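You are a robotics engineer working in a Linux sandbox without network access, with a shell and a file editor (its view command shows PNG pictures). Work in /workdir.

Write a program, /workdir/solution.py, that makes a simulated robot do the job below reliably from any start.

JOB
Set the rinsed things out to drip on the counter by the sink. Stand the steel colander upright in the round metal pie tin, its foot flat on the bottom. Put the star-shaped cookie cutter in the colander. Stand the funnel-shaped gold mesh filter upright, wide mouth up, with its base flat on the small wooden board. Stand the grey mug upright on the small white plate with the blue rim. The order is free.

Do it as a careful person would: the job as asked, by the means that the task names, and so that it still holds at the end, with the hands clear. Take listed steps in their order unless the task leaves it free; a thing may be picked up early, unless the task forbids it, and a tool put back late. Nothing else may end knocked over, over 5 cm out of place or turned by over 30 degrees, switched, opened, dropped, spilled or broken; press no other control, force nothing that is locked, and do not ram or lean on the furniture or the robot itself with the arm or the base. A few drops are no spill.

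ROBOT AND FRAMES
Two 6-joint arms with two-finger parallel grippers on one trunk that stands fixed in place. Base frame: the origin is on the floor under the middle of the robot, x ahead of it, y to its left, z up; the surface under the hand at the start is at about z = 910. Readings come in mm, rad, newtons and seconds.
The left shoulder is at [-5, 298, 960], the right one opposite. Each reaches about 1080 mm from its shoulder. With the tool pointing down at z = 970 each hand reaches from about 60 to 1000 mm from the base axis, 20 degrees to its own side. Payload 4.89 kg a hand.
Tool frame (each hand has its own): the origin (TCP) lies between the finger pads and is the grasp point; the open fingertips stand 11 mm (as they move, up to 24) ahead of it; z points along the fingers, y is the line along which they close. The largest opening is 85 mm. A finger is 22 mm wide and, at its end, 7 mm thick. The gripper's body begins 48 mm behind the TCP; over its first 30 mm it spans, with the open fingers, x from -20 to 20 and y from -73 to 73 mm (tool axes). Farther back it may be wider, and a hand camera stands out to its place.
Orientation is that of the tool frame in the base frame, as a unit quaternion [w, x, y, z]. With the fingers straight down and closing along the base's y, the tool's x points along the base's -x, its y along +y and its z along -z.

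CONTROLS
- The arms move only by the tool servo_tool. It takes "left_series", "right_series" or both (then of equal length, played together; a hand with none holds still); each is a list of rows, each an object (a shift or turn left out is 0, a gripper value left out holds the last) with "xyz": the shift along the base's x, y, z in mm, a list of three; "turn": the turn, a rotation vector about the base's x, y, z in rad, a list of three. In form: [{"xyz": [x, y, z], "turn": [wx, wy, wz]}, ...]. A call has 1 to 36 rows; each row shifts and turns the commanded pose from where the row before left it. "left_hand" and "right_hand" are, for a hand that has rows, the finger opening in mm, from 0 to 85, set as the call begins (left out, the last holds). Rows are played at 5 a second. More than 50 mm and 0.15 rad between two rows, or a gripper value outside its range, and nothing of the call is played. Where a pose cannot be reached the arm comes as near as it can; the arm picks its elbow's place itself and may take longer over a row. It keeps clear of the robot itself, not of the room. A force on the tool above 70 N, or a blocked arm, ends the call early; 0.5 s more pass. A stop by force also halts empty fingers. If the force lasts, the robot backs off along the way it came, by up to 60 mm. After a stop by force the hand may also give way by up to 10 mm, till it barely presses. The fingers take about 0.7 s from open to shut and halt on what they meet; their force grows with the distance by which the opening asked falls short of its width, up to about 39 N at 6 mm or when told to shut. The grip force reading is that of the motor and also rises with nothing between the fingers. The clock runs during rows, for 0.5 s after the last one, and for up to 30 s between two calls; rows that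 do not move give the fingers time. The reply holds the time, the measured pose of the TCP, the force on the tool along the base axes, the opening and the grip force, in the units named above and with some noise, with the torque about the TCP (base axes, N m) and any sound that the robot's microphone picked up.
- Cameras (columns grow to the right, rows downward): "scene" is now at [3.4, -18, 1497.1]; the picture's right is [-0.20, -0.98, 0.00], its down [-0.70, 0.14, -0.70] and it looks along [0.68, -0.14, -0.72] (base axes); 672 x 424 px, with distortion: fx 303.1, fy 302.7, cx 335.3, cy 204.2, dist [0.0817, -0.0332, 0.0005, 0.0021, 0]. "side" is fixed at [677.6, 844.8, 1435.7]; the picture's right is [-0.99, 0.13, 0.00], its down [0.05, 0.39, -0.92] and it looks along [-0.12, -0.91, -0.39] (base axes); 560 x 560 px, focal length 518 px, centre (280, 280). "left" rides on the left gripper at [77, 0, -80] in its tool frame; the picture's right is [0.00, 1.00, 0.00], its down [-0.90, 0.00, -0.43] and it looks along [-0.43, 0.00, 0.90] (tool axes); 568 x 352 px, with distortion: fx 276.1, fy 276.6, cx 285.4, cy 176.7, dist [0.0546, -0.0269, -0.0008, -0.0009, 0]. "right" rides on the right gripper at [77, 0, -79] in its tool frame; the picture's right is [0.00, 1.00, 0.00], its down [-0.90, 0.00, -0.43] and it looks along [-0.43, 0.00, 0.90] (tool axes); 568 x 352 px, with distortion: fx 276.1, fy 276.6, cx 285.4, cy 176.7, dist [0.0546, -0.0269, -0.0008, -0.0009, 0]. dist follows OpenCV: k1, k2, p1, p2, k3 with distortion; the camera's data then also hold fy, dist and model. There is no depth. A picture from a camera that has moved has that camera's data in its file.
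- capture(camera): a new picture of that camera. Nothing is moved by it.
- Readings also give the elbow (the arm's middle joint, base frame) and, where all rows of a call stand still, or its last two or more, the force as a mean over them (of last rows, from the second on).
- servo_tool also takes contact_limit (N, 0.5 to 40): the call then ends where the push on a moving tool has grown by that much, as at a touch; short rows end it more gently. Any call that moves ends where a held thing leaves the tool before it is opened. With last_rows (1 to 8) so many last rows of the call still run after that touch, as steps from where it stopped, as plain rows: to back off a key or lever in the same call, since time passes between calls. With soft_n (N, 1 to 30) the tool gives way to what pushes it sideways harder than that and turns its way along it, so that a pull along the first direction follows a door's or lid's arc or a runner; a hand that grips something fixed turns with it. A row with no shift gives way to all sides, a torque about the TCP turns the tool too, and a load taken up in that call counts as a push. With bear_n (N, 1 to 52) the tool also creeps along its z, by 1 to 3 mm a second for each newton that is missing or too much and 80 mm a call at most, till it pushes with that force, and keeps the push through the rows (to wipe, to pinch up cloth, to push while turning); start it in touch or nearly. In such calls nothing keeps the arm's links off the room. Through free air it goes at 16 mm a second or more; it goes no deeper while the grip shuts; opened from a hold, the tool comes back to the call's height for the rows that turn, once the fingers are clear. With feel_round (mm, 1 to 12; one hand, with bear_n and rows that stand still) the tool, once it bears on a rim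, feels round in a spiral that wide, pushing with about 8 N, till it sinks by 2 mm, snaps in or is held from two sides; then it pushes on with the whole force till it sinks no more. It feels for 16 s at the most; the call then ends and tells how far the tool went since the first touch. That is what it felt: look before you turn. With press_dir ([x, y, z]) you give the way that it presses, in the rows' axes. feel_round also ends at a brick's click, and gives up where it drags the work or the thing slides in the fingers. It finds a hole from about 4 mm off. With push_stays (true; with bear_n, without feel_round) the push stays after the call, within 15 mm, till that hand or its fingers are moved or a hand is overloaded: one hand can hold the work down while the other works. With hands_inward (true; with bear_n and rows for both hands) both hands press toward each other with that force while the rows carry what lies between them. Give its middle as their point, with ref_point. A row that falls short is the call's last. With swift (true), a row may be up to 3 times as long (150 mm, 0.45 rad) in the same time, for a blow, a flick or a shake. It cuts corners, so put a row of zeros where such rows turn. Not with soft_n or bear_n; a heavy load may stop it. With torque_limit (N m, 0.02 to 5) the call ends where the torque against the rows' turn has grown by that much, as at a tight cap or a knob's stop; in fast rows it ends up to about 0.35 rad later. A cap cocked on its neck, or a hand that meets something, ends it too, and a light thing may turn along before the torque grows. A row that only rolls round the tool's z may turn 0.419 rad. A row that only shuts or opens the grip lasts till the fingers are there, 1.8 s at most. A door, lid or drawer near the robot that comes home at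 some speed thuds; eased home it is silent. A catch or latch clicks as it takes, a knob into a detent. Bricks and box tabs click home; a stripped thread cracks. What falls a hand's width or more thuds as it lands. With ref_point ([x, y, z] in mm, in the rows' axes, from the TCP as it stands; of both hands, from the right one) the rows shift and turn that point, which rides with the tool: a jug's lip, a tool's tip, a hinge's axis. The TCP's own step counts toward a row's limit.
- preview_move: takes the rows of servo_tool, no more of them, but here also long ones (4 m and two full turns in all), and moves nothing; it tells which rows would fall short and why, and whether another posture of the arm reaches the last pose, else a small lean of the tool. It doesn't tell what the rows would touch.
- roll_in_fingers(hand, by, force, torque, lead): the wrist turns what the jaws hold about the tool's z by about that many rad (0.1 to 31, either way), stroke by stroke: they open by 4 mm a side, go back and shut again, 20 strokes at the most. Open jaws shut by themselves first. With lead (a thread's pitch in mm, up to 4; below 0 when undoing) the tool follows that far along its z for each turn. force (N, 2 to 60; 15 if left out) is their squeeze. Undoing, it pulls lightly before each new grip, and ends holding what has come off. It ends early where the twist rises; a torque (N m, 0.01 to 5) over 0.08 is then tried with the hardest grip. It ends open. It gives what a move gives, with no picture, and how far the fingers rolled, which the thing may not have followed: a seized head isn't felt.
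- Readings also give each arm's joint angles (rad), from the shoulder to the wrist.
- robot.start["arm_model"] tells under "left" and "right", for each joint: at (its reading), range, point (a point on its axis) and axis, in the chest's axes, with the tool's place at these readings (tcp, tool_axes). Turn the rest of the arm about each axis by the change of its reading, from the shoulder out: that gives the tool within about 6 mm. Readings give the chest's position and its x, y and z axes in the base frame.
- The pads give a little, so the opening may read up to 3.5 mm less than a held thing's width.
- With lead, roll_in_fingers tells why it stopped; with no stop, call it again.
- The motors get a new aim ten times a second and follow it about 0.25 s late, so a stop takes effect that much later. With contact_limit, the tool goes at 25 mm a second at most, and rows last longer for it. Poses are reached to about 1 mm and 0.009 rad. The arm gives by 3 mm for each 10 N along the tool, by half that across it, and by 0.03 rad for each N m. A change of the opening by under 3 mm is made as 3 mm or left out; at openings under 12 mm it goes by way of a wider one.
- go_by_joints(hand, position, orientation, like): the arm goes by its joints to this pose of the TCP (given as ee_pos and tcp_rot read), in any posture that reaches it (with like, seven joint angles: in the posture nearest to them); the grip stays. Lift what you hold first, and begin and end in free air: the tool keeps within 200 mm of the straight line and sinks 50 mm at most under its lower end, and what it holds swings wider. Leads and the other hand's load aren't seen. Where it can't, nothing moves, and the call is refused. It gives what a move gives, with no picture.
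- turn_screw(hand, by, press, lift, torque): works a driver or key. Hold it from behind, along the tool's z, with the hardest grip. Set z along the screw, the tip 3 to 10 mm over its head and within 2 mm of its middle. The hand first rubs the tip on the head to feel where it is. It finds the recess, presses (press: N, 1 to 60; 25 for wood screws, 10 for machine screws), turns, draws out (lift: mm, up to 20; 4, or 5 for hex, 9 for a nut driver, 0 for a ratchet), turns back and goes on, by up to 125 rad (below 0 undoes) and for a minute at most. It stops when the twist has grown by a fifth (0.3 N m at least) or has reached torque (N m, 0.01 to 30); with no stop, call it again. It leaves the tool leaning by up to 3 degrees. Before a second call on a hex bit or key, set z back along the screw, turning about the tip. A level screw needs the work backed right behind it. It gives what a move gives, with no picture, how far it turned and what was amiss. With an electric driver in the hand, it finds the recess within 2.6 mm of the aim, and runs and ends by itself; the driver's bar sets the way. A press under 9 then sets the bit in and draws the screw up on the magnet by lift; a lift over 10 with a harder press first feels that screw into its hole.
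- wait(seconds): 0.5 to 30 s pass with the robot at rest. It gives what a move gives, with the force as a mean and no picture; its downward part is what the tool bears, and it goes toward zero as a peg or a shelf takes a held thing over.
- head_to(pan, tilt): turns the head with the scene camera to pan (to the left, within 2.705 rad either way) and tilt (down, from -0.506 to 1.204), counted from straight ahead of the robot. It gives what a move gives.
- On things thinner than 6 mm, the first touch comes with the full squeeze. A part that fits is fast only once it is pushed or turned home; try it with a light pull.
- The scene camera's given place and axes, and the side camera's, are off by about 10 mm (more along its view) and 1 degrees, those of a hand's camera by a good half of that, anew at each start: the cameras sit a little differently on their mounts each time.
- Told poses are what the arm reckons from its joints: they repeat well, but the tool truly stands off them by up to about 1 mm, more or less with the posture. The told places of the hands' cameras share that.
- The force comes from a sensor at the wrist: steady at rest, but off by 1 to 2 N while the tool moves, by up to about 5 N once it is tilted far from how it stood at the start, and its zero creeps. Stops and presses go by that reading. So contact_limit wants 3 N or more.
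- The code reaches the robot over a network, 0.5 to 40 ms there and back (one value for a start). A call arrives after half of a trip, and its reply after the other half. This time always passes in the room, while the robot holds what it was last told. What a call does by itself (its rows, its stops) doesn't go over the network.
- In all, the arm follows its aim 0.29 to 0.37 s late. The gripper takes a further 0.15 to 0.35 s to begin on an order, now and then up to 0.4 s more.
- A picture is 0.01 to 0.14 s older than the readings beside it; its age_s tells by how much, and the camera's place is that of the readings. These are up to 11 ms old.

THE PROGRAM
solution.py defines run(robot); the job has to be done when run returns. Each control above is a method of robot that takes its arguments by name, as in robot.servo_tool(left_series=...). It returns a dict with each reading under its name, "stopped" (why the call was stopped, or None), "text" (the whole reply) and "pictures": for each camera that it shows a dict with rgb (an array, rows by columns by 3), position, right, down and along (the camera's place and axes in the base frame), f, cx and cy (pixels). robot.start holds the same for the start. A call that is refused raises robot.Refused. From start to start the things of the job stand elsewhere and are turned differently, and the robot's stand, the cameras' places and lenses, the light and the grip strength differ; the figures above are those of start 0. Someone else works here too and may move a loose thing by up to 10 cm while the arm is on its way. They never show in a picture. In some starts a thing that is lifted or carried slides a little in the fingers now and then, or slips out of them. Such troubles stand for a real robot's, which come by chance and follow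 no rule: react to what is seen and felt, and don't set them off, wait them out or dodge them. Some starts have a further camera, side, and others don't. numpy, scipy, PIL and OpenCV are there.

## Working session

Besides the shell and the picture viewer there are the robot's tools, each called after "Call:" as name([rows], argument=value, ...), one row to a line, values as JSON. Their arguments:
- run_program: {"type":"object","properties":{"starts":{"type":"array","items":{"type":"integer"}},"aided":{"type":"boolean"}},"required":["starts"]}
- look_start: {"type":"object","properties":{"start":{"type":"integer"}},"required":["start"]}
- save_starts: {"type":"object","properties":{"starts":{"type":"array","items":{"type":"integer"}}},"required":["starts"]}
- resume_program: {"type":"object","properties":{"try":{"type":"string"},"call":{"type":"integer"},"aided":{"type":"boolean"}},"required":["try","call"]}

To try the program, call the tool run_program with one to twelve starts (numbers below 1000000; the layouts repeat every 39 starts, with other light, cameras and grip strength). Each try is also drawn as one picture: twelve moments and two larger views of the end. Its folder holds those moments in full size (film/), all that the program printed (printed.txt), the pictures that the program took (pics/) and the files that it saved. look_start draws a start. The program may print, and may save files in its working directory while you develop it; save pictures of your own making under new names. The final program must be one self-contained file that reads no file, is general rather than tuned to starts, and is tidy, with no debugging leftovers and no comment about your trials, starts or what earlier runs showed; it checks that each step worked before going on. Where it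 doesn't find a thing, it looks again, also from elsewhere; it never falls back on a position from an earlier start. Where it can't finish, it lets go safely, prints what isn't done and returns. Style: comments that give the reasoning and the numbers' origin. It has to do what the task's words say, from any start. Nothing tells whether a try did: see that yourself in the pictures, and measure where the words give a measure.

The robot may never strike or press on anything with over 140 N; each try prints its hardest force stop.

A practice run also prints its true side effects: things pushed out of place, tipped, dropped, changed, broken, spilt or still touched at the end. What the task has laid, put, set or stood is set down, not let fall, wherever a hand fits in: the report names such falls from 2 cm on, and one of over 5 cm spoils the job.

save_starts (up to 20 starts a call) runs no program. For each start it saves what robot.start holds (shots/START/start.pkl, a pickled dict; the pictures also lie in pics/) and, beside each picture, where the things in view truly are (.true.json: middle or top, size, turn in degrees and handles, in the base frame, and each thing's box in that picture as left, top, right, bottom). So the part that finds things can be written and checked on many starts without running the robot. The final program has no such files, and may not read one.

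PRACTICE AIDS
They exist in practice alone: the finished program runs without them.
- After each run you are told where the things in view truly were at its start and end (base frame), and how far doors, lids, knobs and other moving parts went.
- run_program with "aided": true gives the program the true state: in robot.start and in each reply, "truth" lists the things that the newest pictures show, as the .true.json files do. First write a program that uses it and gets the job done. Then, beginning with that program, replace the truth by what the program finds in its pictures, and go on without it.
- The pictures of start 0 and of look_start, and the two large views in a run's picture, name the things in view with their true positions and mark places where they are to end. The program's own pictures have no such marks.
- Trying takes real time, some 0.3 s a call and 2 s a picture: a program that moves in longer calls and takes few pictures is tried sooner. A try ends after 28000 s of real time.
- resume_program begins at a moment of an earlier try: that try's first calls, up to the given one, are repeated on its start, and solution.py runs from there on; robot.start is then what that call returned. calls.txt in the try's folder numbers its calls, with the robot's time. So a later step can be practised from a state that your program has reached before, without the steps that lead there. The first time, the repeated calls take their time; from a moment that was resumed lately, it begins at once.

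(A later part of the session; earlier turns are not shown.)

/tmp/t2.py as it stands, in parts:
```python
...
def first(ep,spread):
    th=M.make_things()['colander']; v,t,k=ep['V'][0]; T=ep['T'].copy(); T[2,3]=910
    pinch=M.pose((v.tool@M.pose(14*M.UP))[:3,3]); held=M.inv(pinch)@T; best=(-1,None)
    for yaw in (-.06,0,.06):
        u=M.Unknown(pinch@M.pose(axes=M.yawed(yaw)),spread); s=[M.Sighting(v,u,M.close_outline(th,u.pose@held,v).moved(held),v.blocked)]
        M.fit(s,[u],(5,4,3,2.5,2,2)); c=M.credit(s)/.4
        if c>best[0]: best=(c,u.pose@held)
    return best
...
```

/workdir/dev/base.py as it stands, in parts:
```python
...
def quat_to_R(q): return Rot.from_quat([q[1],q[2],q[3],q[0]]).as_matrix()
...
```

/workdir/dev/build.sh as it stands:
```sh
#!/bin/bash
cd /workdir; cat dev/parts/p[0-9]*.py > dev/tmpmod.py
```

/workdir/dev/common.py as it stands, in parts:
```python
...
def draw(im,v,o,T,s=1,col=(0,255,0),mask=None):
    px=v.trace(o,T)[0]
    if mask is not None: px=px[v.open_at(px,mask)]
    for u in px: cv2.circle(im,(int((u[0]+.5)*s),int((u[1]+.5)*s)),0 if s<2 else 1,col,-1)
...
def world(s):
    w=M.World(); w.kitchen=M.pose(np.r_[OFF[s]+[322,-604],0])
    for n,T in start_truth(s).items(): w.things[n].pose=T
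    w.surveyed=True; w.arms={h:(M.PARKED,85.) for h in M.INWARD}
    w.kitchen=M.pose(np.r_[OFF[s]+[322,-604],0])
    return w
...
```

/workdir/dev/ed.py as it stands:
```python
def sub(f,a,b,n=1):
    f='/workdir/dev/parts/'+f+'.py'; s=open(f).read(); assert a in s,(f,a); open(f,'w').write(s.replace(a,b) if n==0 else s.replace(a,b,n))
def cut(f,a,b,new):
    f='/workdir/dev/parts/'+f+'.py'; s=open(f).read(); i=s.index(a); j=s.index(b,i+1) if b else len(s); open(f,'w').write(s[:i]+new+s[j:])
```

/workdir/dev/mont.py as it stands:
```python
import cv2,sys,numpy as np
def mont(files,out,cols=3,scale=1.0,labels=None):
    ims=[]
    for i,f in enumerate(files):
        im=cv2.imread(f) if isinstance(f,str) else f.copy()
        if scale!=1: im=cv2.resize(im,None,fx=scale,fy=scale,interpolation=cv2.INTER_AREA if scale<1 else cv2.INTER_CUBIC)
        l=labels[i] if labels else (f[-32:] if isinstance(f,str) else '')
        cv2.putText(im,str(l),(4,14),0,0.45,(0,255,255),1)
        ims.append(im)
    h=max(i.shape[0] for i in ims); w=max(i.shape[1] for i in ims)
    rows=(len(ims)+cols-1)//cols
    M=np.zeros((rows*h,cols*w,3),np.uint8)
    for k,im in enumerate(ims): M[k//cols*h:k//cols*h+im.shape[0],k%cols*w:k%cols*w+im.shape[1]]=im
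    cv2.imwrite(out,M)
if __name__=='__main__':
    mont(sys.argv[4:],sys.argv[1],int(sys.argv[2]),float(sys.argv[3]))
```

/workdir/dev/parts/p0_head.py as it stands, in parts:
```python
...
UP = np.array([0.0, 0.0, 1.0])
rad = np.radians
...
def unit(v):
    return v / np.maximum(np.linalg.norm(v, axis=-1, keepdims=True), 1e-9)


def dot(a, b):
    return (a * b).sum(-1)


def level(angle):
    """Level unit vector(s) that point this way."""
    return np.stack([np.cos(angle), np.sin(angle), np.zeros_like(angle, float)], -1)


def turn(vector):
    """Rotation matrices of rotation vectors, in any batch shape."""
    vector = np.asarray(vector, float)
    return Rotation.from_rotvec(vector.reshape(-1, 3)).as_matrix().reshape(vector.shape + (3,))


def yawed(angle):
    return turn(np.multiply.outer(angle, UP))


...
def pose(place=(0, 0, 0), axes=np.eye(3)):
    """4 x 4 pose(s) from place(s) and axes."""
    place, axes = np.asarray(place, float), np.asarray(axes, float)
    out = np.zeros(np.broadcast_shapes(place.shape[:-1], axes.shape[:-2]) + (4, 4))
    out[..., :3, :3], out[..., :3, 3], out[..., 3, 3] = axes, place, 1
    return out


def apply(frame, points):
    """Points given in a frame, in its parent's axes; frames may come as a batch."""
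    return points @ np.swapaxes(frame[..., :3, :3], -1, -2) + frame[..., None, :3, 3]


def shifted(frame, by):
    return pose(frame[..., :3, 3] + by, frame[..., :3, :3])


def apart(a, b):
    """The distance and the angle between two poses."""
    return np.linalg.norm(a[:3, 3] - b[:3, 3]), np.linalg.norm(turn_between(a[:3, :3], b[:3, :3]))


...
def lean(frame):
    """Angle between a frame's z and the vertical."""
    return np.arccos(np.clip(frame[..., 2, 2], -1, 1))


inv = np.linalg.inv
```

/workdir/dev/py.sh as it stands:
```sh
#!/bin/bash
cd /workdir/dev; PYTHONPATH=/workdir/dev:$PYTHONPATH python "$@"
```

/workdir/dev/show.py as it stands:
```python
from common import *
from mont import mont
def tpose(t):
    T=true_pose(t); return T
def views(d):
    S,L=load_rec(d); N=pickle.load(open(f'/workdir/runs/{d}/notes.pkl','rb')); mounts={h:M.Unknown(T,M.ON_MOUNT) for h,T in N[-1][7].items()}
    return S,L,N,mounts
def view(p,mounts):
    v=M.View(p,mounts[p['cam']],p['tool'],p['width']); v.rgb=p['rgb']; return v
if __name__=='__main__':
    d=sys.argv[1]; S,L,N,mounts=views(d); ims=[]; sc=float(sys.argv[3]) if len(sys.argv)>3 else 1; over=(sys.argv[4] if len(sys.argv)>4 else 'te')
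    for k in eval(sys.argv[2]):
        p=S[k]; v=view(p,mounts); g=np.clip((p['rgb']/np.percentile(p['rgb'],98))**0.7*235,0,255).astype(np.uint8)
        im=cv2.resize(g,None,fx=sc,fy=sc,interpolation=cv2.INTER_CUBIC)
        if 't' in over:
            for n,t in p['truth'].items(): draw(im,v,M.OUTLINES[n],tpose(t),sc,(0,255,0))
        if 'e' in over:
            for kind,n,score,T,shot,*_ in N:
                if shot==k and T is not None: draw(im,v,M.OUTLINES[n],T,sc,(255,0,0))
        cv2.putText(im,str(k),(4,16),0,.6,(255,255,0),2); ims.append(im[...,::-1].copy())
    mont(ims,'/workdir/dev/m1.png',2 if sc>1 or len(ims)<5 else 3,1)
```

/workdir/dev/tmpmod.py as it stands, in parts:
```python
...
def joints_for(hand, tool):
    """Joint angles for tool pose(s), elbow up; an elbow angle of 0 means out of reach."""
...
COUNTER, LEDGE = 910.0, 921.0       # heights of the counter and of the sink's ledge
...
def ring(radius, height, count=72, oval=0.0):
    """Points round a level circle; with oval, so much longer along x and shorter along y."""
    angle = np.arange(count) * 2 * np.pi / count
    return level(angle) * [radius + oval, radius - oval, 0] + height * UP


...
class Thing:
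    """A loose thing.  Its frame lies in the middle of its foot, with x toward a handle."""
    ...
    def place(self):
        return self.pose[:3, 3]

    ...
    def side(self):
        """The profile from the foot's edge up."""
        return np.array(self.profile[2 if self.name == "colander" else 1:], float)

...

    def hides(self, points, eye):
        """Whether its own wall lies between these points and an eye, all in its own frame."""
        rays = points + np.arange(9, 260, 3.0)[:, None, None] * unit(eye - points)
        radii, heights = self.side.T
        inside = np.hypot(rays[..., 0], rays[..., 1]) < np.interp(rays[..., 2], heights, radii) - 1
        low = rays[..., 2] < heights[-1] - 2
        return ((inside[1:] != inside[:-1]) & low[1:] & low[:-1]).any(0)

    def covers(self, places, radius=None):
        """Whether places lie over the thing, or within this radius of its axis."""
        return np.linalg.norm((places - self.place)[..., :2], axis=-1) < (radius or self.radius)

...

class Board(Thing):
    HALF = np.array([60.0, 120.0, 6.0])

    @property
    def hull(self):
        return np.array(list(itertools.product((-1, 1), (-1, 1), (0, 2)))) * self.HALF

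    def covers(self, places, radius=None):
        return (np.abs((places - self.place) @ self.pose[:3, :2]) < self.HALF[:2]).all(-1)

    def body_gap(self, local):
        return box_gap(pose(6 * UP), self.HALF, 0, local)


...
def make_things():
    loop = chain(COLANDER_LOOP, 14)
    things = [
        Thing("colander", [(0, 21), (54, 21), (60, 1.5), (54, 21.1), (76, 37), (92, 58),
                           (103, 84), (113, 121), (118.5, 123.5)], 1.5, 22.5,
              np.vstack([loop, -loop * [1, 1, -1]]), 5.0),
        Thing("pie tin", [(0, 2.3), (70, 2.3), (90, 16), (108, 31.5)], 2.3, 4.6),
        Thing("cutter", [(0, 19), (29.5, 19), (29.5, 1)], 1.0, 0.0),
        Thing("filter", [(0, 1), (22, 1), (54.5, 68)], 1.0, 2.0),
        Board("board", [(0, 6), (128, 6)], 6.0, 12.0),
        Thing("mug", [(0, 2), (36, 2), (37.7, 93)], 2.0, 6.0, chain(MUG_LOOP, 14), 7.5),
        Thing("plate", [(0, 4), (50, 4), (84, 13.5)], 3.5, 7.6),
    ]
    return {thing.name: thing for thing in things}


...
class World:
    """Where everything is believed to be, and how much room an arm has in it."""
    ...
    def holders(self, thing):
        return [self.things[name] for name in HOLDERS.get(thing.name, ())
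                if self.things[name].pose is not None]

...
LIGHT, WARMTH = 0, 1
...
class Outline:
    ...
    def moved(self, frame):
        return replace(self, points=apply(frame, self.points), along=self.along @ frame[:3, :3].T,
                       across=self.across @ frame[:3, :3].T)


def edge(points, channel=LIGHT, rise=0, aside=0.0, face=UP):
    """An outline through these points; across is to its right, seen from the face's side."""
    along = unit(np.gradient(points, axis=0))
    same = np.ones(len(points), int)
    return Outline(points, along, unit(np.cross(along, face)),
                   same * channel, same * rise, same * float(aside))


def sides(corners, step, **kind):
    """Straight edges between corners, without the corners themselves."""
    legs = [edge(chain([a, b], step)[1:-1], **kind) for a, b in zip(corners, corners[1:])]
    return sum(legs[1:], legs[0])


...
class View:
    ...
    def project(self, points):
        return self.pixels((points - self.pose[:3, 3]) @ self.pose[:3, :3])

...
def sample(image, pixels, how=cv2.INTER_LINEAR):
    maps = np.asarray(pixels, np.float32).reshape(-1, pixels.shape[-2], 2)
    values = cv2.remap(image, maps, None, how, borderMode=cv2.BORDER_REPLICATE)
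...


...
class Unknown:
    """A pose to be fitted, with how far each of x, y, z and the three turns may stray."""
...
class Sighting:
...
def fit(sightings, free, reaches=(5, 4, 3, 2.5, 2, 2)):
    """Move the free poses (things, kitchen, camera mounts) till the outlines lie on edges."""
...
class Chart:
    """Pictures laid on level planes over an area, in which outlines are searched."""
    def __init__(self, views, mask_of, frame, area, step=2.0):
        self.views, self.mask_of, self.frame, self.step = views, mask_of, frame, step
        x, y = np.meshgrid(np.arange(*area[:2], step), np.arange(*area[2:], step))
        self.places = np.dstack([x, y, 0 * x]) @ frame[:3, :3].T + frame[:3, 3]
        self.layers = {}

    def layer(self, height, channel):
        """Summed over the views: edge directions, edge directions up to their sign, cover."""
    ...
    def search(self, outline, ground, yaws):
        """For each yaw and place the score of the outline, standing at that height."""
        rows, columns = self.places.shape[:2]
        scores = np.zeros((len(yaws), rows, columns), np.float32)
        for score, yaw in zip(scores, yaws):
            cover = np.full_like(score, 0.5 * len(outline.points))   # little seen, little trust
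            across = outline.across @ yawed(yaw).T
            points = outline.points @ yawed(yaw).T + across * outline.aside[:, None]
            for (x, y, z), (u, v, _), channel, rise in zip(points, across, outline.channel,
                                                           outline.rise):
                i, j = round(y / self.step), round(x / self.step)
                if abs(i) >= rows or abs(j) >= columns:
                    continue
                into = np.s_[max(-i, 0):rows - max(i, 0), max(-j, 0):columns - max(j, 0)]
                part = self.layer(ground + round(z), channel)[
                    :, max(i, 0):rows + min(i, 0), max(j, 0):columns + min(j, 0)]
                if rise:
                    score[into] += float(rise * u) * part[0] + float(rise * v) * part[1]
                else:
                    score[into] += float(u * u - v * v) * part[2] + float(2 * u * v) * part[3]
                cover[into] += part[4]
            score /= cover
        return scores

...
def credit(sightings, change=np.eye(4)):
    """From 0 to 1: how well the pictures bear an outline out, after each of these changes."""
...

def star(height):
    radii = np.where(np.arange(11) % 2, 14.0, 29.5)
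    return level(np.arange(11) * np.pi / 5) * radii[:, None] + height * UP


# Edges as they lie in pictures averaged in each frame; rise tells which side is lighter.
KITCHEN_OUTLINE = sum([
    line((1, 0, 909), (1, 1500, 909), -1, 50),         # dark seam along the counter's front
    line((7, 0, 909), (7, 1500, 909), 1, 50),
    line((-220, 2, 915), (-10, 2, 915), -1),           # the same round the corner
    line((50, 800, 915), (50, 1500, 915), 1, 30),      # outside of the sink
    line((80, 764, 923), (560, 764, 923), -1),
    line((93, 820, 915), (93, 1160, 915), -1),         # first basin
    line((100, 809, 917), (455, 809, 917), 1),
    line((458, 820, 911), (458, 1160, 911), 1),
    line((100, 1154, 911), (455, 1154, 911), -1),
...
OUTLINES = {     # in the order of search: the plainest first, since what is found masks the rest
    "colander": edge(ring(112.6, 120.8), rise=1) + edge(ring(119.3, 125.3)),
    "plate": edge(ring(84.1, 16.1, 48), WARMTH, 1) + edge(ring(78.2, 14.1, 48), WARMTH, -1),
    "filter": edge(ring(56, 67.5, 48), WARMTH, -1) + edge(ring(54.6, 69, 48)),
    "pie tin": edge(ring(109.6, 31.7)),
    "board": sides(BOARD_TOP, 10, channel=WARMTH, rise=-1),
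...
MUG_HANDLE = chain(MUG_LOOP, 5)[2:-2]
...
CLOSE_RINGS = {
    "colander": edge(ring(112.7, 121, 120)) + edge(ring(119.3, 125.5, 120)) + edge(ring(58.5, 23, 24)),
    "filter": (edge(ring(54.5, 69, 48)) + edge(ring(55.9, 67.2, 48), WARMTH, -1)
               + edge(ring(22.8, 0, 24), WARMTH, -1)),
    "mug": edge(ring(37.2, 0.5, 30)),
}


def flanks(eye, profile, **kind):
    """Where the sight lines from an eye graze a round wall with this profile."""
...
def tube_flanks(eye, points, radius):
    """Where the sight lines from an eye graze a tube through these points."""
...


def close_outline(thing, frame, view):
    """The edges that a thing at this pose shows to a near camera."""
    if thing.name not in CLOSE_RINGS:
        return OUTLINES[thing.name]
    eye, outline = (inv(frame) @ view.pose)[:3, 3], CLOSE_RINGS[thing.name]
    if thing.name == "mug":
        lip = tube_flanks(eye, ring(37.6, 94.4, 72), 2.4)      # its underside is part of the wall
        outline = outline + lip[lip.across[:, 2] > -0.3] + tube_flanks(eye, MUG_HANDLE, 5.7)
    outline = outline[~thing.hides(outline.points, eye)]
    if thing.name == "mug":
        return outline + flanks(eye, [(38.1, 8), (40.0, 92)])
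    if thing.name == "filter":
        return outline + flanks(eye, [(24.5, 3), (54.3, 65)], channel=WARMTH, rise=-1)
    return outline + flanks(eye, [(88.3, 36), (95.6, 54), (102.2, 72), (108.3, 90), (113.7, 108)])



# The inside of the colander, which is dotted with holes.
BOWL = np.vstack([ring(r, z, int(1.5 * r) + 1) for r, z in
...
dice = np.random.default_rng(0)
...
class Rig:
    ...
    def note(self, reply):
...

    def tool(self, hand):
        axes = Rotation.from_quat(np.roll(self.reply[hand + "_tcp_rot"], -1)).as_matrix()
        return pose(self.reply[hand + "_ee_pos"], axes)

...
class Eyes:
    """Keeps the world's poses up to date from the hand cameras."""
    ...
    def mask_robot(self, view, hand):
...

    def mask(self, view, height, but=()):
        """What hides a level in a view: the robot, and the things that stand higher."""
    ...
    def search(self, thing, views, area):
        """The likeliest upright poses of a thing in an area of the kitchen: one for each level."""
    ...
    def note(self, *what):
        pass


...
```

View /workdir/dev/m1.png

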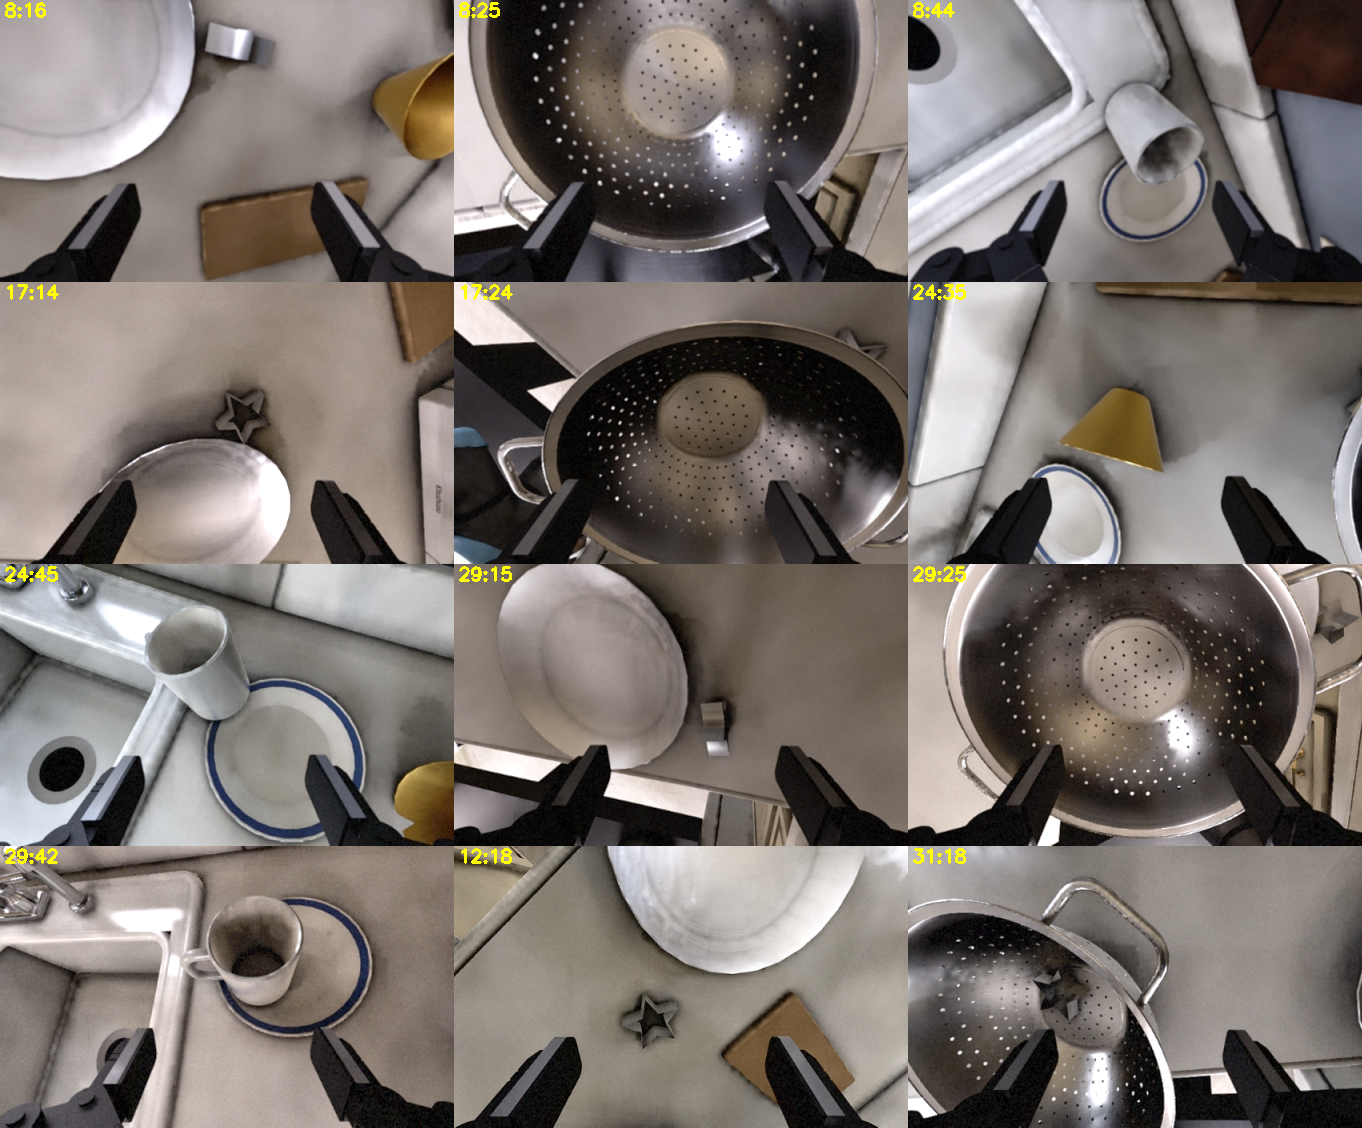

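```bash
cd /workdir/dev; cat > /tmp/e.py <<'E'
from ed import *
cut('p2_world','    def hides(self, points, eye):','    def covers(self','''    def encloses(self, points):
        """Whether points in its own frame are inside its wall, were that to go on upward."""
        radii, heights = self.side.T
        return (np.hypot(points[..., 0], points[..., 1])
                < np.interp(points[..., 2], heights, radii, left=0) - 1)

    def hides(self, points, eye):
        """Whether its own wall lies between these points and an eye, all in its own frame."""
        step = self.radius / 25
        rays = points + step * np.arange(3, 70)[:, None, None] * unit(eye - points)
        inside = self.encloses(rays)
        walled = (rays[..., 2] < self.height - 3) & ((rays[..., 2] > 1) | (self.floor > 0))
        return ((inside[1:] != inside[:-1]) & walled[1:] & walled[:-1]).any(0)

''')
sub('p2_world','''class Board(Thing):''','''def star(height):
    """The corners of the cutter's wall, once round, from a point on its x."""
    radii = np.where(np.arange(11) % 2, 14.0, 29.5)
    return level(np.arange(11) * np.pi / 5) * radii[:, None] + height * UP


class Cutter(Thing):
    def encloses(self, points):
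        point, notch = star(0)[:2]
        folded = np.abs((np.arctan2(points[..., 1], points[..., 0]) + rad(36)) % rad(72) - rad(36))
        inward = np.cross(UP, notch - point)
        return np.hypot(points[..., 0], points[..., 1]) * (level(folded) @ inward) > point @ inward


class Board(Thing):''')
sub('p2_world','Thing("cutter", [','Cutter("cutter", [')
cut('p4_find','def star(height):','# Edges as they lie','')
sub('p4_find','''    "mug": edge(ring(37.2, 0.5, 30)),
}''','''    "mug": edge(ring(37.2, 0.5, 30)),
    "cutter": sum((sides([a, b], 4, face=np.cross(UP, unit(a)))
                   for a, b in zip(star(0)[1:], star(20)[1:])),
                  sides(star(20), 4) + sides(star(0), 4)),
}''')
cut('p4_find','def close_outline(','# The inside of the colander','''def close_outline(thing, frame, view, handle=True):
    """The edges that a thing at this pose shows to a near camera."""
    if thing.name not in CLOSE_RINGS:
        return OUTLINES[thing.name]
    eye, outline = (inv(frame) @ view.pose)[:3, 3], CLOSE_RINGS[thing.name]
    if thing.name == "mug":
        lip = tube_flanks(eye, ring(37.6, 94.4, 72), 2.4)      # its underside is part of the wall
        outline = outline + lip[lip.across[:, 2] > -0.3]
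        if handle:
            outline = outline + tube_flanks(eye, MUG_HANDLE, 5.7)
    outline = outline[~thing.hides(outline.points, eye)]
    if thing.name == "mug":
        return outline + flanks(eye, [(38.1, 8), (40.0, 92)])
    if thing.name == "filter":
        return outline + flanks(eye, [(24.5, 3), (54.3, 65)], channel=WARMTH, rise=-1)
    if thing.name == "colander":
        return outline + flanks(eye, [(88.3, 36), (95.6, 54), (102.2, 72), (108.3, 90), (113.7, 108)])
    return outline


# How far a thing can lean before it rolls over: the filter's side lies at 64 degrees.
STEEPEST = {"colander": 31, "filter": 76, "mug": 101, "cutter": 91}


def attitudes(thing):
    """Poses of a thing with its lowest point at the origin's level, about 10 degrees apart."""
    rolls = rad(np.arange(0, 72, 12)) if thing.name == "cutter" else [0.0]
    for tilt in rad(np.arange(0, STEEPEST[thing.name], 10)):
        for way in np.linspace(0, 2 * np.pi, round(35 * np.sin(tilt)) + 1, endpoint=False):
            for roll in rolls:
                axes = turn(tilt * level(way)) @ yawed(roll)
                yield pose(-(thing.hull @ axes[2]).min() * UP, axes)


def askew_guesses(thing, view, mask_of, place, reach):
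    """(score, pose) of where one picture might show a thing, leaning or lying, near a place."""
    size = reach + thing.radius + thing.height / 2
    chart = Chart([view], mask_of, np.eye(4), np.repeat(place[:2], 2) + size * np.array([-1, 1, -1, 1]),
                  2.0 if thing.name == "cutter" else 3.0)
    allowed, guesses = np.linalg.norm((chart.places - place)[..., :2], axis=-1) < reach, []
    for rest in attitudes(thing):
        frame = shifted(rest, np.r_[place[:2], COUNTER])
        outline = close_outline(thing, frame, view, handle=False).moved(rest)[::2]
        # The chart shows each edge as its shadow, cast from the camera on a level plane.
        sight = frame[:3, 3] - view.pose[:3, 3]
        along, across = (way - np.outer(way[:, 2], sight / sight[2]) for way in (outline.along, outline.across))
        normal = unit(np.cross(along, UP))
        outline = replace(outline, across=normal * np.sign(dot(normal, across))[:, None])
        scores = allowed * chart.search(outline, COUNTER, [0.0])[0]
        guesses.append((scores.max(), shifted(rest, chart.places.reshape(-1, 3)[scores.argmax()] + COUNTER * UP)))
    return sorted(guesses, key=lambda guess: -guess[0])


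''')
sub('p3_see','''                part = self.layer(ground + round(z), channel)[''','''                part = self.layer(ground + round(z / self.rise) * self.rise, channel)[''')
sub('p3_see','''        self.layers = {}
''','''        self.layers, self.rise = {}, step - 1
''')
E
./py.sh /tmp/e.py; sed -i 's/M.star(/M.star(/' t_*.py; bash build.sh
cat > t_askew.py <<'E'
from show import *
CASES=[('014_start8',17,'cutter'),('014_start29',16,'cutter'),('014_start17',15,'cutter'),('014_start31',19,'cutter'),('014_start12',19,'cutter'),('014_start33',23,'cutter'),
('014_start8',26,'colander'),('014_start17',25,'colander'),('014_start24',27,'colander'),('014_start29',26,'colander'),('014_start0',27,'colander'),
('014_start24',36,'filter'),('014_start31',44,'filter'),('014_start33',41,'filter'),('014_start8',36,'filter'),
('014_start8',45,'mug'),('014_start24',46,'mug'),('014_start29',43,'mug')]
def setup(d,k,name,n=3):
    S,L,N,mounts=views(d); note=[x for x in N if x[4]<=k][-1]
    w=M.World(); w.kitchen=note[8]; w.surveyed=True
    for nm,T in note[6].items(): w.things[nm].pose=T
    e=M.Eyes(None,w); e.mounts=mounts; V=[]
    for p in S[k-n+1:k+1]:
        v=view(p,mounts); st=p['state']
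        w.arms={h:(M.joints_for(h,M.pose(st[h+'_ee_pos'],quat_to_R(st[h+'_tcp_rot']))),min(st[h+'_width'],85.)) for h in M.INWARD}
        e.mask_robot(v,p['cam']); V.append(v)
    t=None
    for p in S[k-n+1:k+1]: t=p['truth'].get(name,t)
    return w,e,V,t
def err(th,T,t):
    if t is None: return 'no truth'
    c=M.apply(T,np.array([[0,0,t['size'][2]/2]]))[0]-t['centre']
    return f"d{np.round(c).tolist()} tilt {np.degrees(M.lean(T)):.0f}/{t['tilt']}"
def candidates(e,th,V,reach=130):
    but=[th,*e.world.holders(th)]; seeds=[]
    def sight(u): return [M.Sighting(v,u,M.close_outline(th,u.pose,v,handle=False),e.mask(v,u.pose[2,3]+th.height/2,but)) for v in V]
    for v in V:
        for sc,T in M.askew_guesses(th,v,lambda view,h:e.mask(view,h,but),th.place,reach)[:14]:
            u=M.Unknown(T,(8,8,8,.15,.15,.15*(th.name=='cutter'))); s=sight(u); ray=T[:3,3]-v.pose[:3,3]
            tr=M.inv(T)@M.shifted(T,np.outer(np.arange(-3,42,2),ray/ray[2])); c=M.credit(s,tr)
            u.pose=u.prior=T@tr[c.argmax()]; seeds.append((c.max(),sc,u))
    out=[]
    for c,sc,u in sorted(seeds,key=lambda x:-x[0])[:14]:
        for reaches in ((8,6,5,4),(3,2.5,2,2)):
            s=sight(u); M.fit(s,[u],reaches)
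        out.append((M.credit(s),c,sc,u.pose))
    return sorted(out,key=lambda x:-x[0])
if __name__=='__main__':
    ims=[]
    for i in eval(sys.argv[1]):
        d,k,name=CASES[i]; w,e,V,t=setup(d,k,name); th=w.things[name]; t0=time.time()
        out=candidates(e,th,V); best=out[0]
        other=next((o for o in out if np.linalg.norm(o[3][:3,3]-best[3][:3,3])>12 or np.linalg.norm(o[3][:3,2]-best[3][:3,2])>.15),None)
        print(i,d,name,f'{time.time()-t0:.0f}s best {best[0]:.2f} (seed {best[1]:.2f} {best[2]:.2f})',err(th,best[3],t),'| next',other and f'{other[0]:.2f} '+err(th,other[3],t),flush=True)
        for v in V:
            g=np.clip((v.rgb/np.percentile(v.rgb,98))**0.7*235,0,255).astype(np.uint8); z=3 if name=='cutter' else 1 if name=='colander' else 1.6
            im=cv2.resize(g,None,fx=z,fy=z,interpolation=cv2.INTER_CUBIC); draw(im,v,M.close_outline(th,best[3],v,handle=False),best[3],z,(255,0,0))
            c=(v.project(M.apply(best[3],np.array([[0,0,th.height/2]])))[0]*z).astype(int); im=cv2.copyMakeBorder(im,120,120,120,120,0); c=np.clip(c,0,np.array(im.shape[1::-1])-240)
            im=im[c[1]:c[1]+240,c[0]:c[0]+240][...,::-1].copy(); cv2.putText(im,str(i),(4,16),0,.6,(0,255,255),2); ims.append(im)
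    mont(ims,sys.argv[2],6,1)
E
(./py.sh t_askew.py "range(0,6)" /workdir/dev/m1.png > o1.txt 2>&1 & ./py.sh t_askew.py "range(6,18)" /workdir/dev/m2.png > o2.txt 2>&1; wait); cat o1.txt o2.txt
```

```text
0 014_start8 cutter 25s best 0.57 (seed 0.41 0.33) d[-1.0, -1.0, 3.0] tilt 90/90 | next 0.33 d[-2.0, -2.0, 22.0] tilt 89/90
1 014_start29 cutter 20s best 0.33 (seed 0.23 0.39) d[0.0, -3.0, -0.0] tilt 68/90 | next 0.26 d[-3.0, 2.0, -4.0] tilt 77/90
2 014_start17 cutter 18s best 0.21 (seed 0.19 0.36) d[-56.0, -57.0, 26.0] tilt 69/180 | next 0.19 d[-50.0, -52.0, 14.0] tilt 90/180
3 014_start31 cutter 15s best 0.19 (seed 0.14 0.28) no truth | next 0.16 no truth
4 014_start12 cutter 18s best 0.22 (seed 0.15 0.31) no truth | next 0.19 no truth
5 014_start33 cutter 19s best 0.49 (seed 0.31 0.23) d[-3.0, 2.0, 0.0] tilt 1/0 | next 0.26 d[-11.0, -67.0, 4.0] tilt 71/0
6 014_start8 colander 8s best 0.57 (seed 0.41 0.26) d[1.0, 1.0, 1.0] tilt 18/16 | next 0.36 d[1.0, -11.0, -1.0] tilt 11/16
7 014_start17 colander 7s best 0.69 (seed 0.33 0.43) d[1.0, -0.0, -0.0] tilt 15/16 | next 0.30 d[8.0, -2.0, -13.0] tilt 11/16
8 014_start24 colander 6s best 0.50 (seed 0.33 0.39) d[-2.0, -1.0, -2.0] tilt 19/18 | next 0.31 d[4.0, 2.0, -1.0] tilt 10/18
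9 014_start29 colander 6s best 0.70 (seed 0.55 0.28) d[0.0, -1.0, -0.0] tilt 21/21 | next 0.29 d[-2.0, -4.0, 10.0] tilt 29/21
10 014_start0 colander 6s best 0.40 (seed 0.35 0.33) d[-1.0, 1.0, -3.0] tilt 7/0 | next 0.40 d[-3.0, -1.0, -5.0] tilt 9/0
11 014_start24 filter 7s best 0.66 (seed 0.49 0.46) d[2.0, 3.0, -5.0] tilt 64/65 | next 0.32 d[5.0, 25.0, 2.0] tilt 73/65
12 014_start31 filter 7s best 0.66 (seed 0.31 0.40) d[0.0, 2.0, -2.0] tilt 64/65 | next 0.32 d[-3.0, 0.0, 4.0] tilt 32/65
13 014_start33 filter 7s best 0.64 (seed 0.47 0.49) d[0.0, 2.0, -2.0] tilt 64/65 | next 0.45 d[-1.0, 4.0, 0.0] tilt 53/65
14 014_start8 filter 6s best 0.81 (seed 0.80 0.41) d[0.0, -0.0, -1.0] tilt 0/0 | next 0.43 d[43.0, 2.0, -16.0] tilt 58/0
15 014_start8 mug 6s best 0.62 (seed 0.36 0.30) d[-7.0, 17.0, 8.0] tilt 19/19 | next 0.37 d[-10.0, 27.0, 7.0] tilt 28/19
16 014_start24 mug 6s best 0.66 (seed 0.42 0.28) d[-4.0, -18.0, 6.0] tilt 19/18 | next 0.55 d[-1.0, -11.0, 9.0] tilt 11/18
17 014_start29 mug 6s best 0.62 (seed 0.40 0.31) d[3.0, -18.0, -1.0] tilt 3/3 | next 0.39 d[22.0, -21.0, -0.0] tilt 19/3Traceback (most recent call last):
  File "/tmp/e.py", line 94, in <module>
    sub('p3_see','''                part = self.layer(ground + round(z), channel)[''','''                part = self.layer(ground + round(z / self.rise) * self.rise, channel)[''')
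    ~~~^^^^^^^^^^^^^^^^^^^^^^^^^^^^^^^^^^^^^^^^^^^^^^^^^^^^^^^^^^^^^^^^^^^^^^^^^^^^^^^^^^^^^^^^^^^^^^^^^^^^^^^^^^^^^^^^^^^^^^^^^^^^^^^^^^^^^^^^^^^^^^^^^^^^^^^^^^^^^^^^^^^^^^^^^^^^
  File "/workdir/dev/ed.py", line 2, in sub
    f='/workdir/dev/parts/'+f+'.py'; s=open(f).read(); assert a in s,(f,a); open(f,'w').write(s.replace(a,b) if n==0 else s.replace(a,b,n))
                                                              ^^^^^^
AssertionError: ('/workdir/dev/parts/p3_see.py', '                part = self.layer(ground + round(z), channel)[')
```

View /workdir/dev/m1.png

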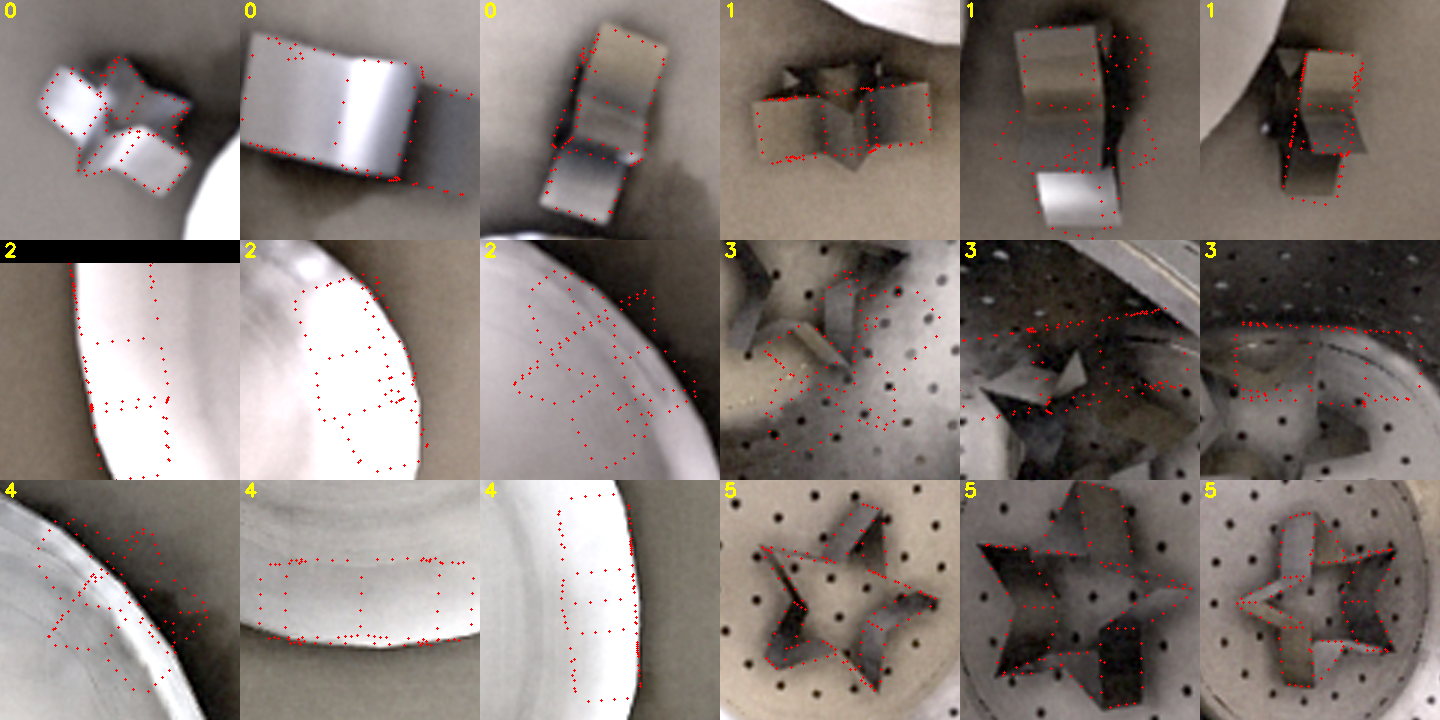

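```bash
cd /workdir/dev; cat > /tmp/e.py <<'E'
from ed import *
cut('p4_find','# How far a thing can lean before','# The inside of the colander','''# How far a thing can lean before it rolls over: the filter's side lies at 64 degrees.
STEEPEST = {"colander": 31, "filter": 76, "mug": 101, "cutter": 41}


def attitudes(thing):
    """Poses, about 10 degrees apart, in which a thing may rest on the origin's level."""
    rolls = rad(np.arange(0, 72, 12)) if thing.name == "cutter" else [0.0]
    axes = [turn(tilt * level(way)) @ yawed(roll)
            for tilt in rad(np.arange(0, STEEPEST[thing.name], 10)) for roll in rolls
            for way in np.linspace(0, 2 * np.pi, round(35 * np.sin(tilt)) + 1, endpoint=False)]
    if thing.name == "cutter":       # it also stands on two of its points
        axes += [yawed(way) @ turn([0, -tilt, 0])
                 for tilt in rad([78, 90]) for way in rad(np.arange(0, 360, 6))]
    return [pose(-(thing.hull @ each[2]).min() * UP, each) for each in axes]


def askew_guesses(thing, views, mask_of, place, reach):
    """Poses near a place in which the pictures may show a thing that leans or lies; best first."""
    size, step = reach + thing.radius + thing.height / 2, 2.0 if thing.name == "cutter" else 3.0
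    area = np.repeat(place[:2], 2) + size * np.array([-1, 1, -1, 1])
    charts = [Chart([view], mask_of, np.eye(4), area, step) for view in views]
    # It may rest on other things, up to the tin's rim.  Raised by so much, it shows
    # in each picture as it would on the counter, but farther from that camera.
    places = charts[0].places + np.multiply.outer(COUNTER + np.arange(0, 37, 4), UP)[:, None, None]
    allowed, cells = np.linalg.norm((places - place)[..., :2], axis=-1) < reach, []
    for view in views:
        eye = view.pose[:3, 3] - thing.height / 2 * UP
        behind = eye + (places - eye) * (eye[2] - COUNTER) / (eye[2] - places[..., 2:])
        cells.append((behind[..., :2] - area[::2]) / step)
    guesses = []
    for rest in attitudes(thing):
        frame, total = shifted(rest, np.r_[place[:2], COUNTER]), 0
        for view, chart, cell in zip(views, charts, cells):
            outline = close_outline(thing, frame, view, handle=False).moved(rest)[::2]
            # A chart shows each edge as its shadow, cast from the camera on a level plane.
            sight = frame[:3, 3] - view.pose[:3, 3]
            along, across = (way - np.outer(way[:, 2], sight / sight[2])
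                             for way in (outline.along, outline.across))
            normal = unit(np.cross(along, UP))
            outline = replace(outline, across=normal * np.sign(dot(normal, across))[:, None])
            total = total + allowed * sample(chart.search(outline, COUNTER, [0.0])[0], cell)
        guesses.append((total.max(), shifted(rest, places.reshape(-1, 3)[total.argmax()])))
    return [where for _, where in sorted(guesses, key=lambda guess: -guess[0])]


''')
E
./py.sh /tmp/e.py; bash build.sh; python - <<'E'
s=open('/workdir/dev/t_askew.py').read()
i=s.index("    for v in V:\n        for sc,T"); j=s.index("        for reaches in")
s=s[:i]+"""    out=[]
    for c,T in enumerate(M.askew_guesses(th,V,lambda view,h:e.mask(view,h,but),th.place,reach)[:20]):
        u=M.Unknown(T,(8,8,8,.15,.15,.15*(th.name=='cutter'))); sc=0
"""+s[j:]
s=s.replace("((8,6,5,4),(3,2.5,2,2))","((5,4,3),(3,2.5,2,2))")
open('/workdir/dev/t_askew.py','w').write(s)
E
(./py.sh t_askew.py "range(0,6)" /workdir/dev/m1.png > o1.txt 2>&1 & ./py.sh t_askew.py "range(6,18)" /workdir/dev/m2.png > o2.txt 2>&1; wait); cat o1.txt o2.txt
```

```text
0 014_start8 cutter 11s best 0.60 (seed 14.00 0.00) d[-1.0, -1.0, 4.0] tilt 89/90 | next 0.58 d[-1.0, -1.0, 4.0] tilt 90/90
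1 014_start29 cutter 10s best 0.44 (seed 2.00 0.00) d[0.0, -0.0, -4.0] tilt 90/90 | next 0.41 d[0.0, -0.0, -4.0] tilt 90/90
2 014_start17 cutter 9s best 0.48 (seed 18.00 0.00) d[3.0, -4.0, -0.0] tilt 1/180 | next 0.26 d[3.0, -4.0, 8.0] tilt 17/180
3 014_start31 cutter 10s best 0.34 (seed 17.00 0.00) no truth | next 0.33 no truth
4 014_start12 cutter 10s best 0.49 (seed 8.00 0.00) no truth | next 0.37 no truth
5 014_start33 cutter 11s best 0.50 (seed 9.00 0.00) d[-3.0, 2.0, 0.0] tilt 0/0 | next 0.32 d[-4.0, 1.0, -3.0] tilt 12/0
6 014_start8 colander 7s best 0.53 (seed 3.00 0.00) d[3.0, -0.0, -0.0] tilt 19/16 | next 0.41 d[-8.0, 2.0, 1.0] tilt 19/16
7 014_start17 colander 7s best 0.43 (seed 1.00 0.00) d[1.0, 2.0, -2.0] tilt 18/16 | next 0.33 d[6.0, 2.0, -1.0] tilt 20/16
8 014_start24 colander 6s best 0.42 (seed 2.00 0.00) d[-1.0, -2.0, -3.0] tilt 18/18 | next 0.29 d[-2.0, -1.0, -3.0] tilt 10/18
9 014_start29 colander 6s best 0.44 (seed 0.00 0.00) d[-1.0, -3.0, 6.0] tilt 22/21 | next 0.30 d[3.0, -2.0, 10.0] tilt 20/21
10 014_start0 colander 7s best 0.29 (seed 0.00 0.00) d[-2.0, 15.0, -25.0] tilt 9/0 | next 0.26 d[9.0, 10.0, 4.0] tilt 10/0
11 014_start24 filter 8s best 0.67 (seed 4.00 0.00) d[2.0, 2.0, -4.0] tilt 64/65 | next 0.47 d[0.0, 5.0, -0.0] tilt 71/65
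12 014_start31 filter 8s best 0.66 (seed 10.00 0.00) d[-1.0, 2.0, -0.0] tilt 63/65 | next 0.42 d[-3.0, 3.0, 4.0] tilt 71/65
13 014_start33 filter 7s best 0.64 (seed 2.00 0.00) d[0.0, 2.0, -2.0] tilt 64/65 | next 0.36 d[1.0, -1.0, 3.0] tilt 50/65
14 014_start8 filter 7s best 0.81 (seed 18.00 0.00) d[1.0, -0.0, -1.0] tilt 0/0 | next 0.45 d[8.0, 1.0, -3.0] tilt 10/0
15 014_start8 mug 7s best 0.62 (seed 0.00 0.00) d[-7.0, 17.0, 8.0] tilt 19/19 | next 0.35 d[7.0, 25.0, 6.0] tilt 29/19
16 014_start24 mug 6s best 0.66 (seed 1.00 0.00) d[-4.0, -18.0, 6.0] tilt 19/18 | next 0.52 d[1.0, -21.0, 10.0] tilt 25/18
17 014_start29 mug 6s best 0.63 (seed 3.00 0.00) d[4.0, -18.0, -3.0] tilt 4/3 | next 0.42 d[10.0, -21.0, -2.0] tilt 6/3
```

```bash
cd /workdir/dev; cat > /tmp/e.py <<'E'
from ed import *
sub('p4_find','''    """Poses, about 10 degrees apart, in which a thing may rest on the origin's level."""
    rolls = rad(np.arange(0, 72, 12)) if thing.name == "cutter" else [0.0]
    axes = [turn(tilt * level(way)) @ yawed(roll)
            for tilt in rad(np.arange(0, STEEPEST[thing.name], 10)) for roll in rolls
            for way in np.linspace(0, 2 * np.pi, round(35 * np.sin(tilt)) + 1, endpoint=False)]''','''    """Poses in which a thing may rest on the origin's level; its rim moves 9 mm between them."""
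    step = min(9 / thing.radius, rad(10))
    rolls = rad(np.arange(0, 72, 12)) if thing.name == "cutter" else [0.0]
    axes = [turn(tilt * level(way)) @ yawed(roll)
            for tilt in np.arange(0, rad(STEEPEST[thing.name]), step) for roll in rolls
            for way in np.linspace(0, 2 * np.pi, int(2 * np.pi * np.sin(tilt) / step) + 1, endpoint=False)]''')
E
./py.sh /tmp/e.py; bash build.sh; python - <<'E'
s=open('/workdir/dev/t_askew.py').read()
i=s.index("    out=[]\n"); j=s.index("if __name__")
s=s[:i]+"""    out=[]
    def ref(T,c):
        u=M.Unknown(T,(8,8,8,.15,.15,.15*(th.name=='cutter')))
        for reaches in (np.array([1.6,1.3,1])*(2+th.radius/25),(3,2.5,2,2)):
            s=sight(u); M.fit(s,[u],reaches)
        out.append((M.credit(s),c,0,u.pose))
    for c,T in enumerate(M.askew_guesses(th,V,lambda view,h:e.mask(view,h,but),th.place,reach)[:20]): ref(T,c)
    top=M.pose(th.height*M.UP)
    for c in range(20,40):
        T=max(out,key=lambda x:x[0])[3]
        ref(T@top@M.pose(3*M.dice.normal(size=3),M.turn(4/th.radius*M.dice.normal(size=3)))@M.inv(top),c)
    return sorted(out,key=lambda x:-x[0])
"""+s[j:]
open('/workdir/dev/t_askew.py','w').write(s)
E
(./py.sh t_askew.py "range(0,8)" /workdir/dev/m1.png > o1.txt 2>&1 & ./py.sh t_askew.py "range(8,18)" /workdir/dev/m2.png > o2.txt 2>&1; wait); cat o1.txt o2.txt
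```

```text
0 014_start8 cutter 12s best 0.60 (seed 14.00 0.00) d[-1.0, -1.0, 4.0] tilt 89/90 | next 0.58 d[-1.0, -1.0, 4.0] tilt 90/90
1 014_start29 cutter 12s best 0.44 (seed 20.00 0.00) d[0.0, -0.0, -4.0] tilt 90/90 | next 0.42 d[0.0, -0.0, -4.0] tilt 90/90
2 014_start17 cutter 12s best 0.48 (seed 22.00 0.00) d[3.0, -4.0, -0.0] tilt 1/180 | next 0.35 d[4.0, -2.0, 1.0] tilt 9/180
3 014_start31 cutter 11s best 0.43 (seed 22.00 0.00) no truth | next 0.34 no truth
4 014_start12 cutter 11s best 0.49 (seed 23.00 0.00) no truth | next 0.40 no truth
5 014_start33 cutter 11s best 0.50 (seed 5.00 0.00) d[-2.0, 2.0, 0.0] tilt 1/0 | next 0.32 d[-3.0, 1.0, -3.0] tilt 11/0
6 014_start8 colander 14s best 0.70 (seed 39.00 0.00) d[1.0, -0.0, 0.0] tilt 16/16 | next 0.30 d[-11.0, -6.0, -2.0] tilt 14/16
7 014_start17 colander 15s best 0.71 (seed 3.00 0.00) d[2.0, -0.0, -1.0] tilt 16/16 | next 0.31 d[3.0, -4.0, -6.0] tilt 8/16
8 014_start24 colander 14s best 0.53 (seed 34.00 0.00) d[-1.0, 0.0, -1.0] tilt 17/18 | next 0.32 d[-2.0, -2.0, 0.0] tilt 8/18
9 014_start29 colander 14s best 0.71 (seed 32.00 0.00) d[0.0, -1.0, -1.0] tilt 21/21 | next 0.30 d[-2.0, -2.0, 7.0] tilt 28/21
10 014_start0 colander 14s best 0.74 (seed 39.00 0.00) d[-2.0, -0.0, 0.0] tilt 0/0 | next 0.41 d[-0.0, 7.0, -11.0] tilt 7/0
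11 014_start24 filter 8s best 0.68 (seed 23.00 0.00) d[2.0, 3.0, -5.0] tilt 65/65 | next 0.46 d[1.0, 1.0, -4.0] tilt 59/65
12 014_start31 filter 9s best 0.67 (seed 38.00 0.00) d[-2.0, 1.0, -1.0] tilt 65/65 | next 0.42 d[3.0, 3.0, -3.0] tilt 57/65
13 014_start33 filter 9s best 0.65 (seed 38.00 0.00) d[-0.0, 2.0, -2.0] tilt 65/65 | next 0.40 d[-2.0, -1.0, 4.0] tilt 50/65
14 014_start8 filter 9s best 0.81 (seed 33.00 0.00) d[1.0, -0.0, -1.0] tilt 0/0 | next 0.42 d[45.0, 2.0, -13.0] tilt 62/0
15 014_start8 mug 8s best 0.62 (seed 33.00 0.00) d[-7.0, 17.0, 8.0] tilt 18/19 | next 0.35 d[7.0, 25.0, 6.0] tilt 29/19
16 014_start24 mug 8s best 0.66 (seed 29.00 0.00) d[-4.0, -18.0, 6.0] tilt 19/18 | next 0.53 d[1.0, -21.0, 10.0] tilt 25/18
17 014_start29 mug 8s best 0.63 (seed 39.00 0.00) d[3.0, -17.0, -1.0] tilt 3/3 | next 0.43 d[10.0, -21.0, -2.0] tilt 6/3
```

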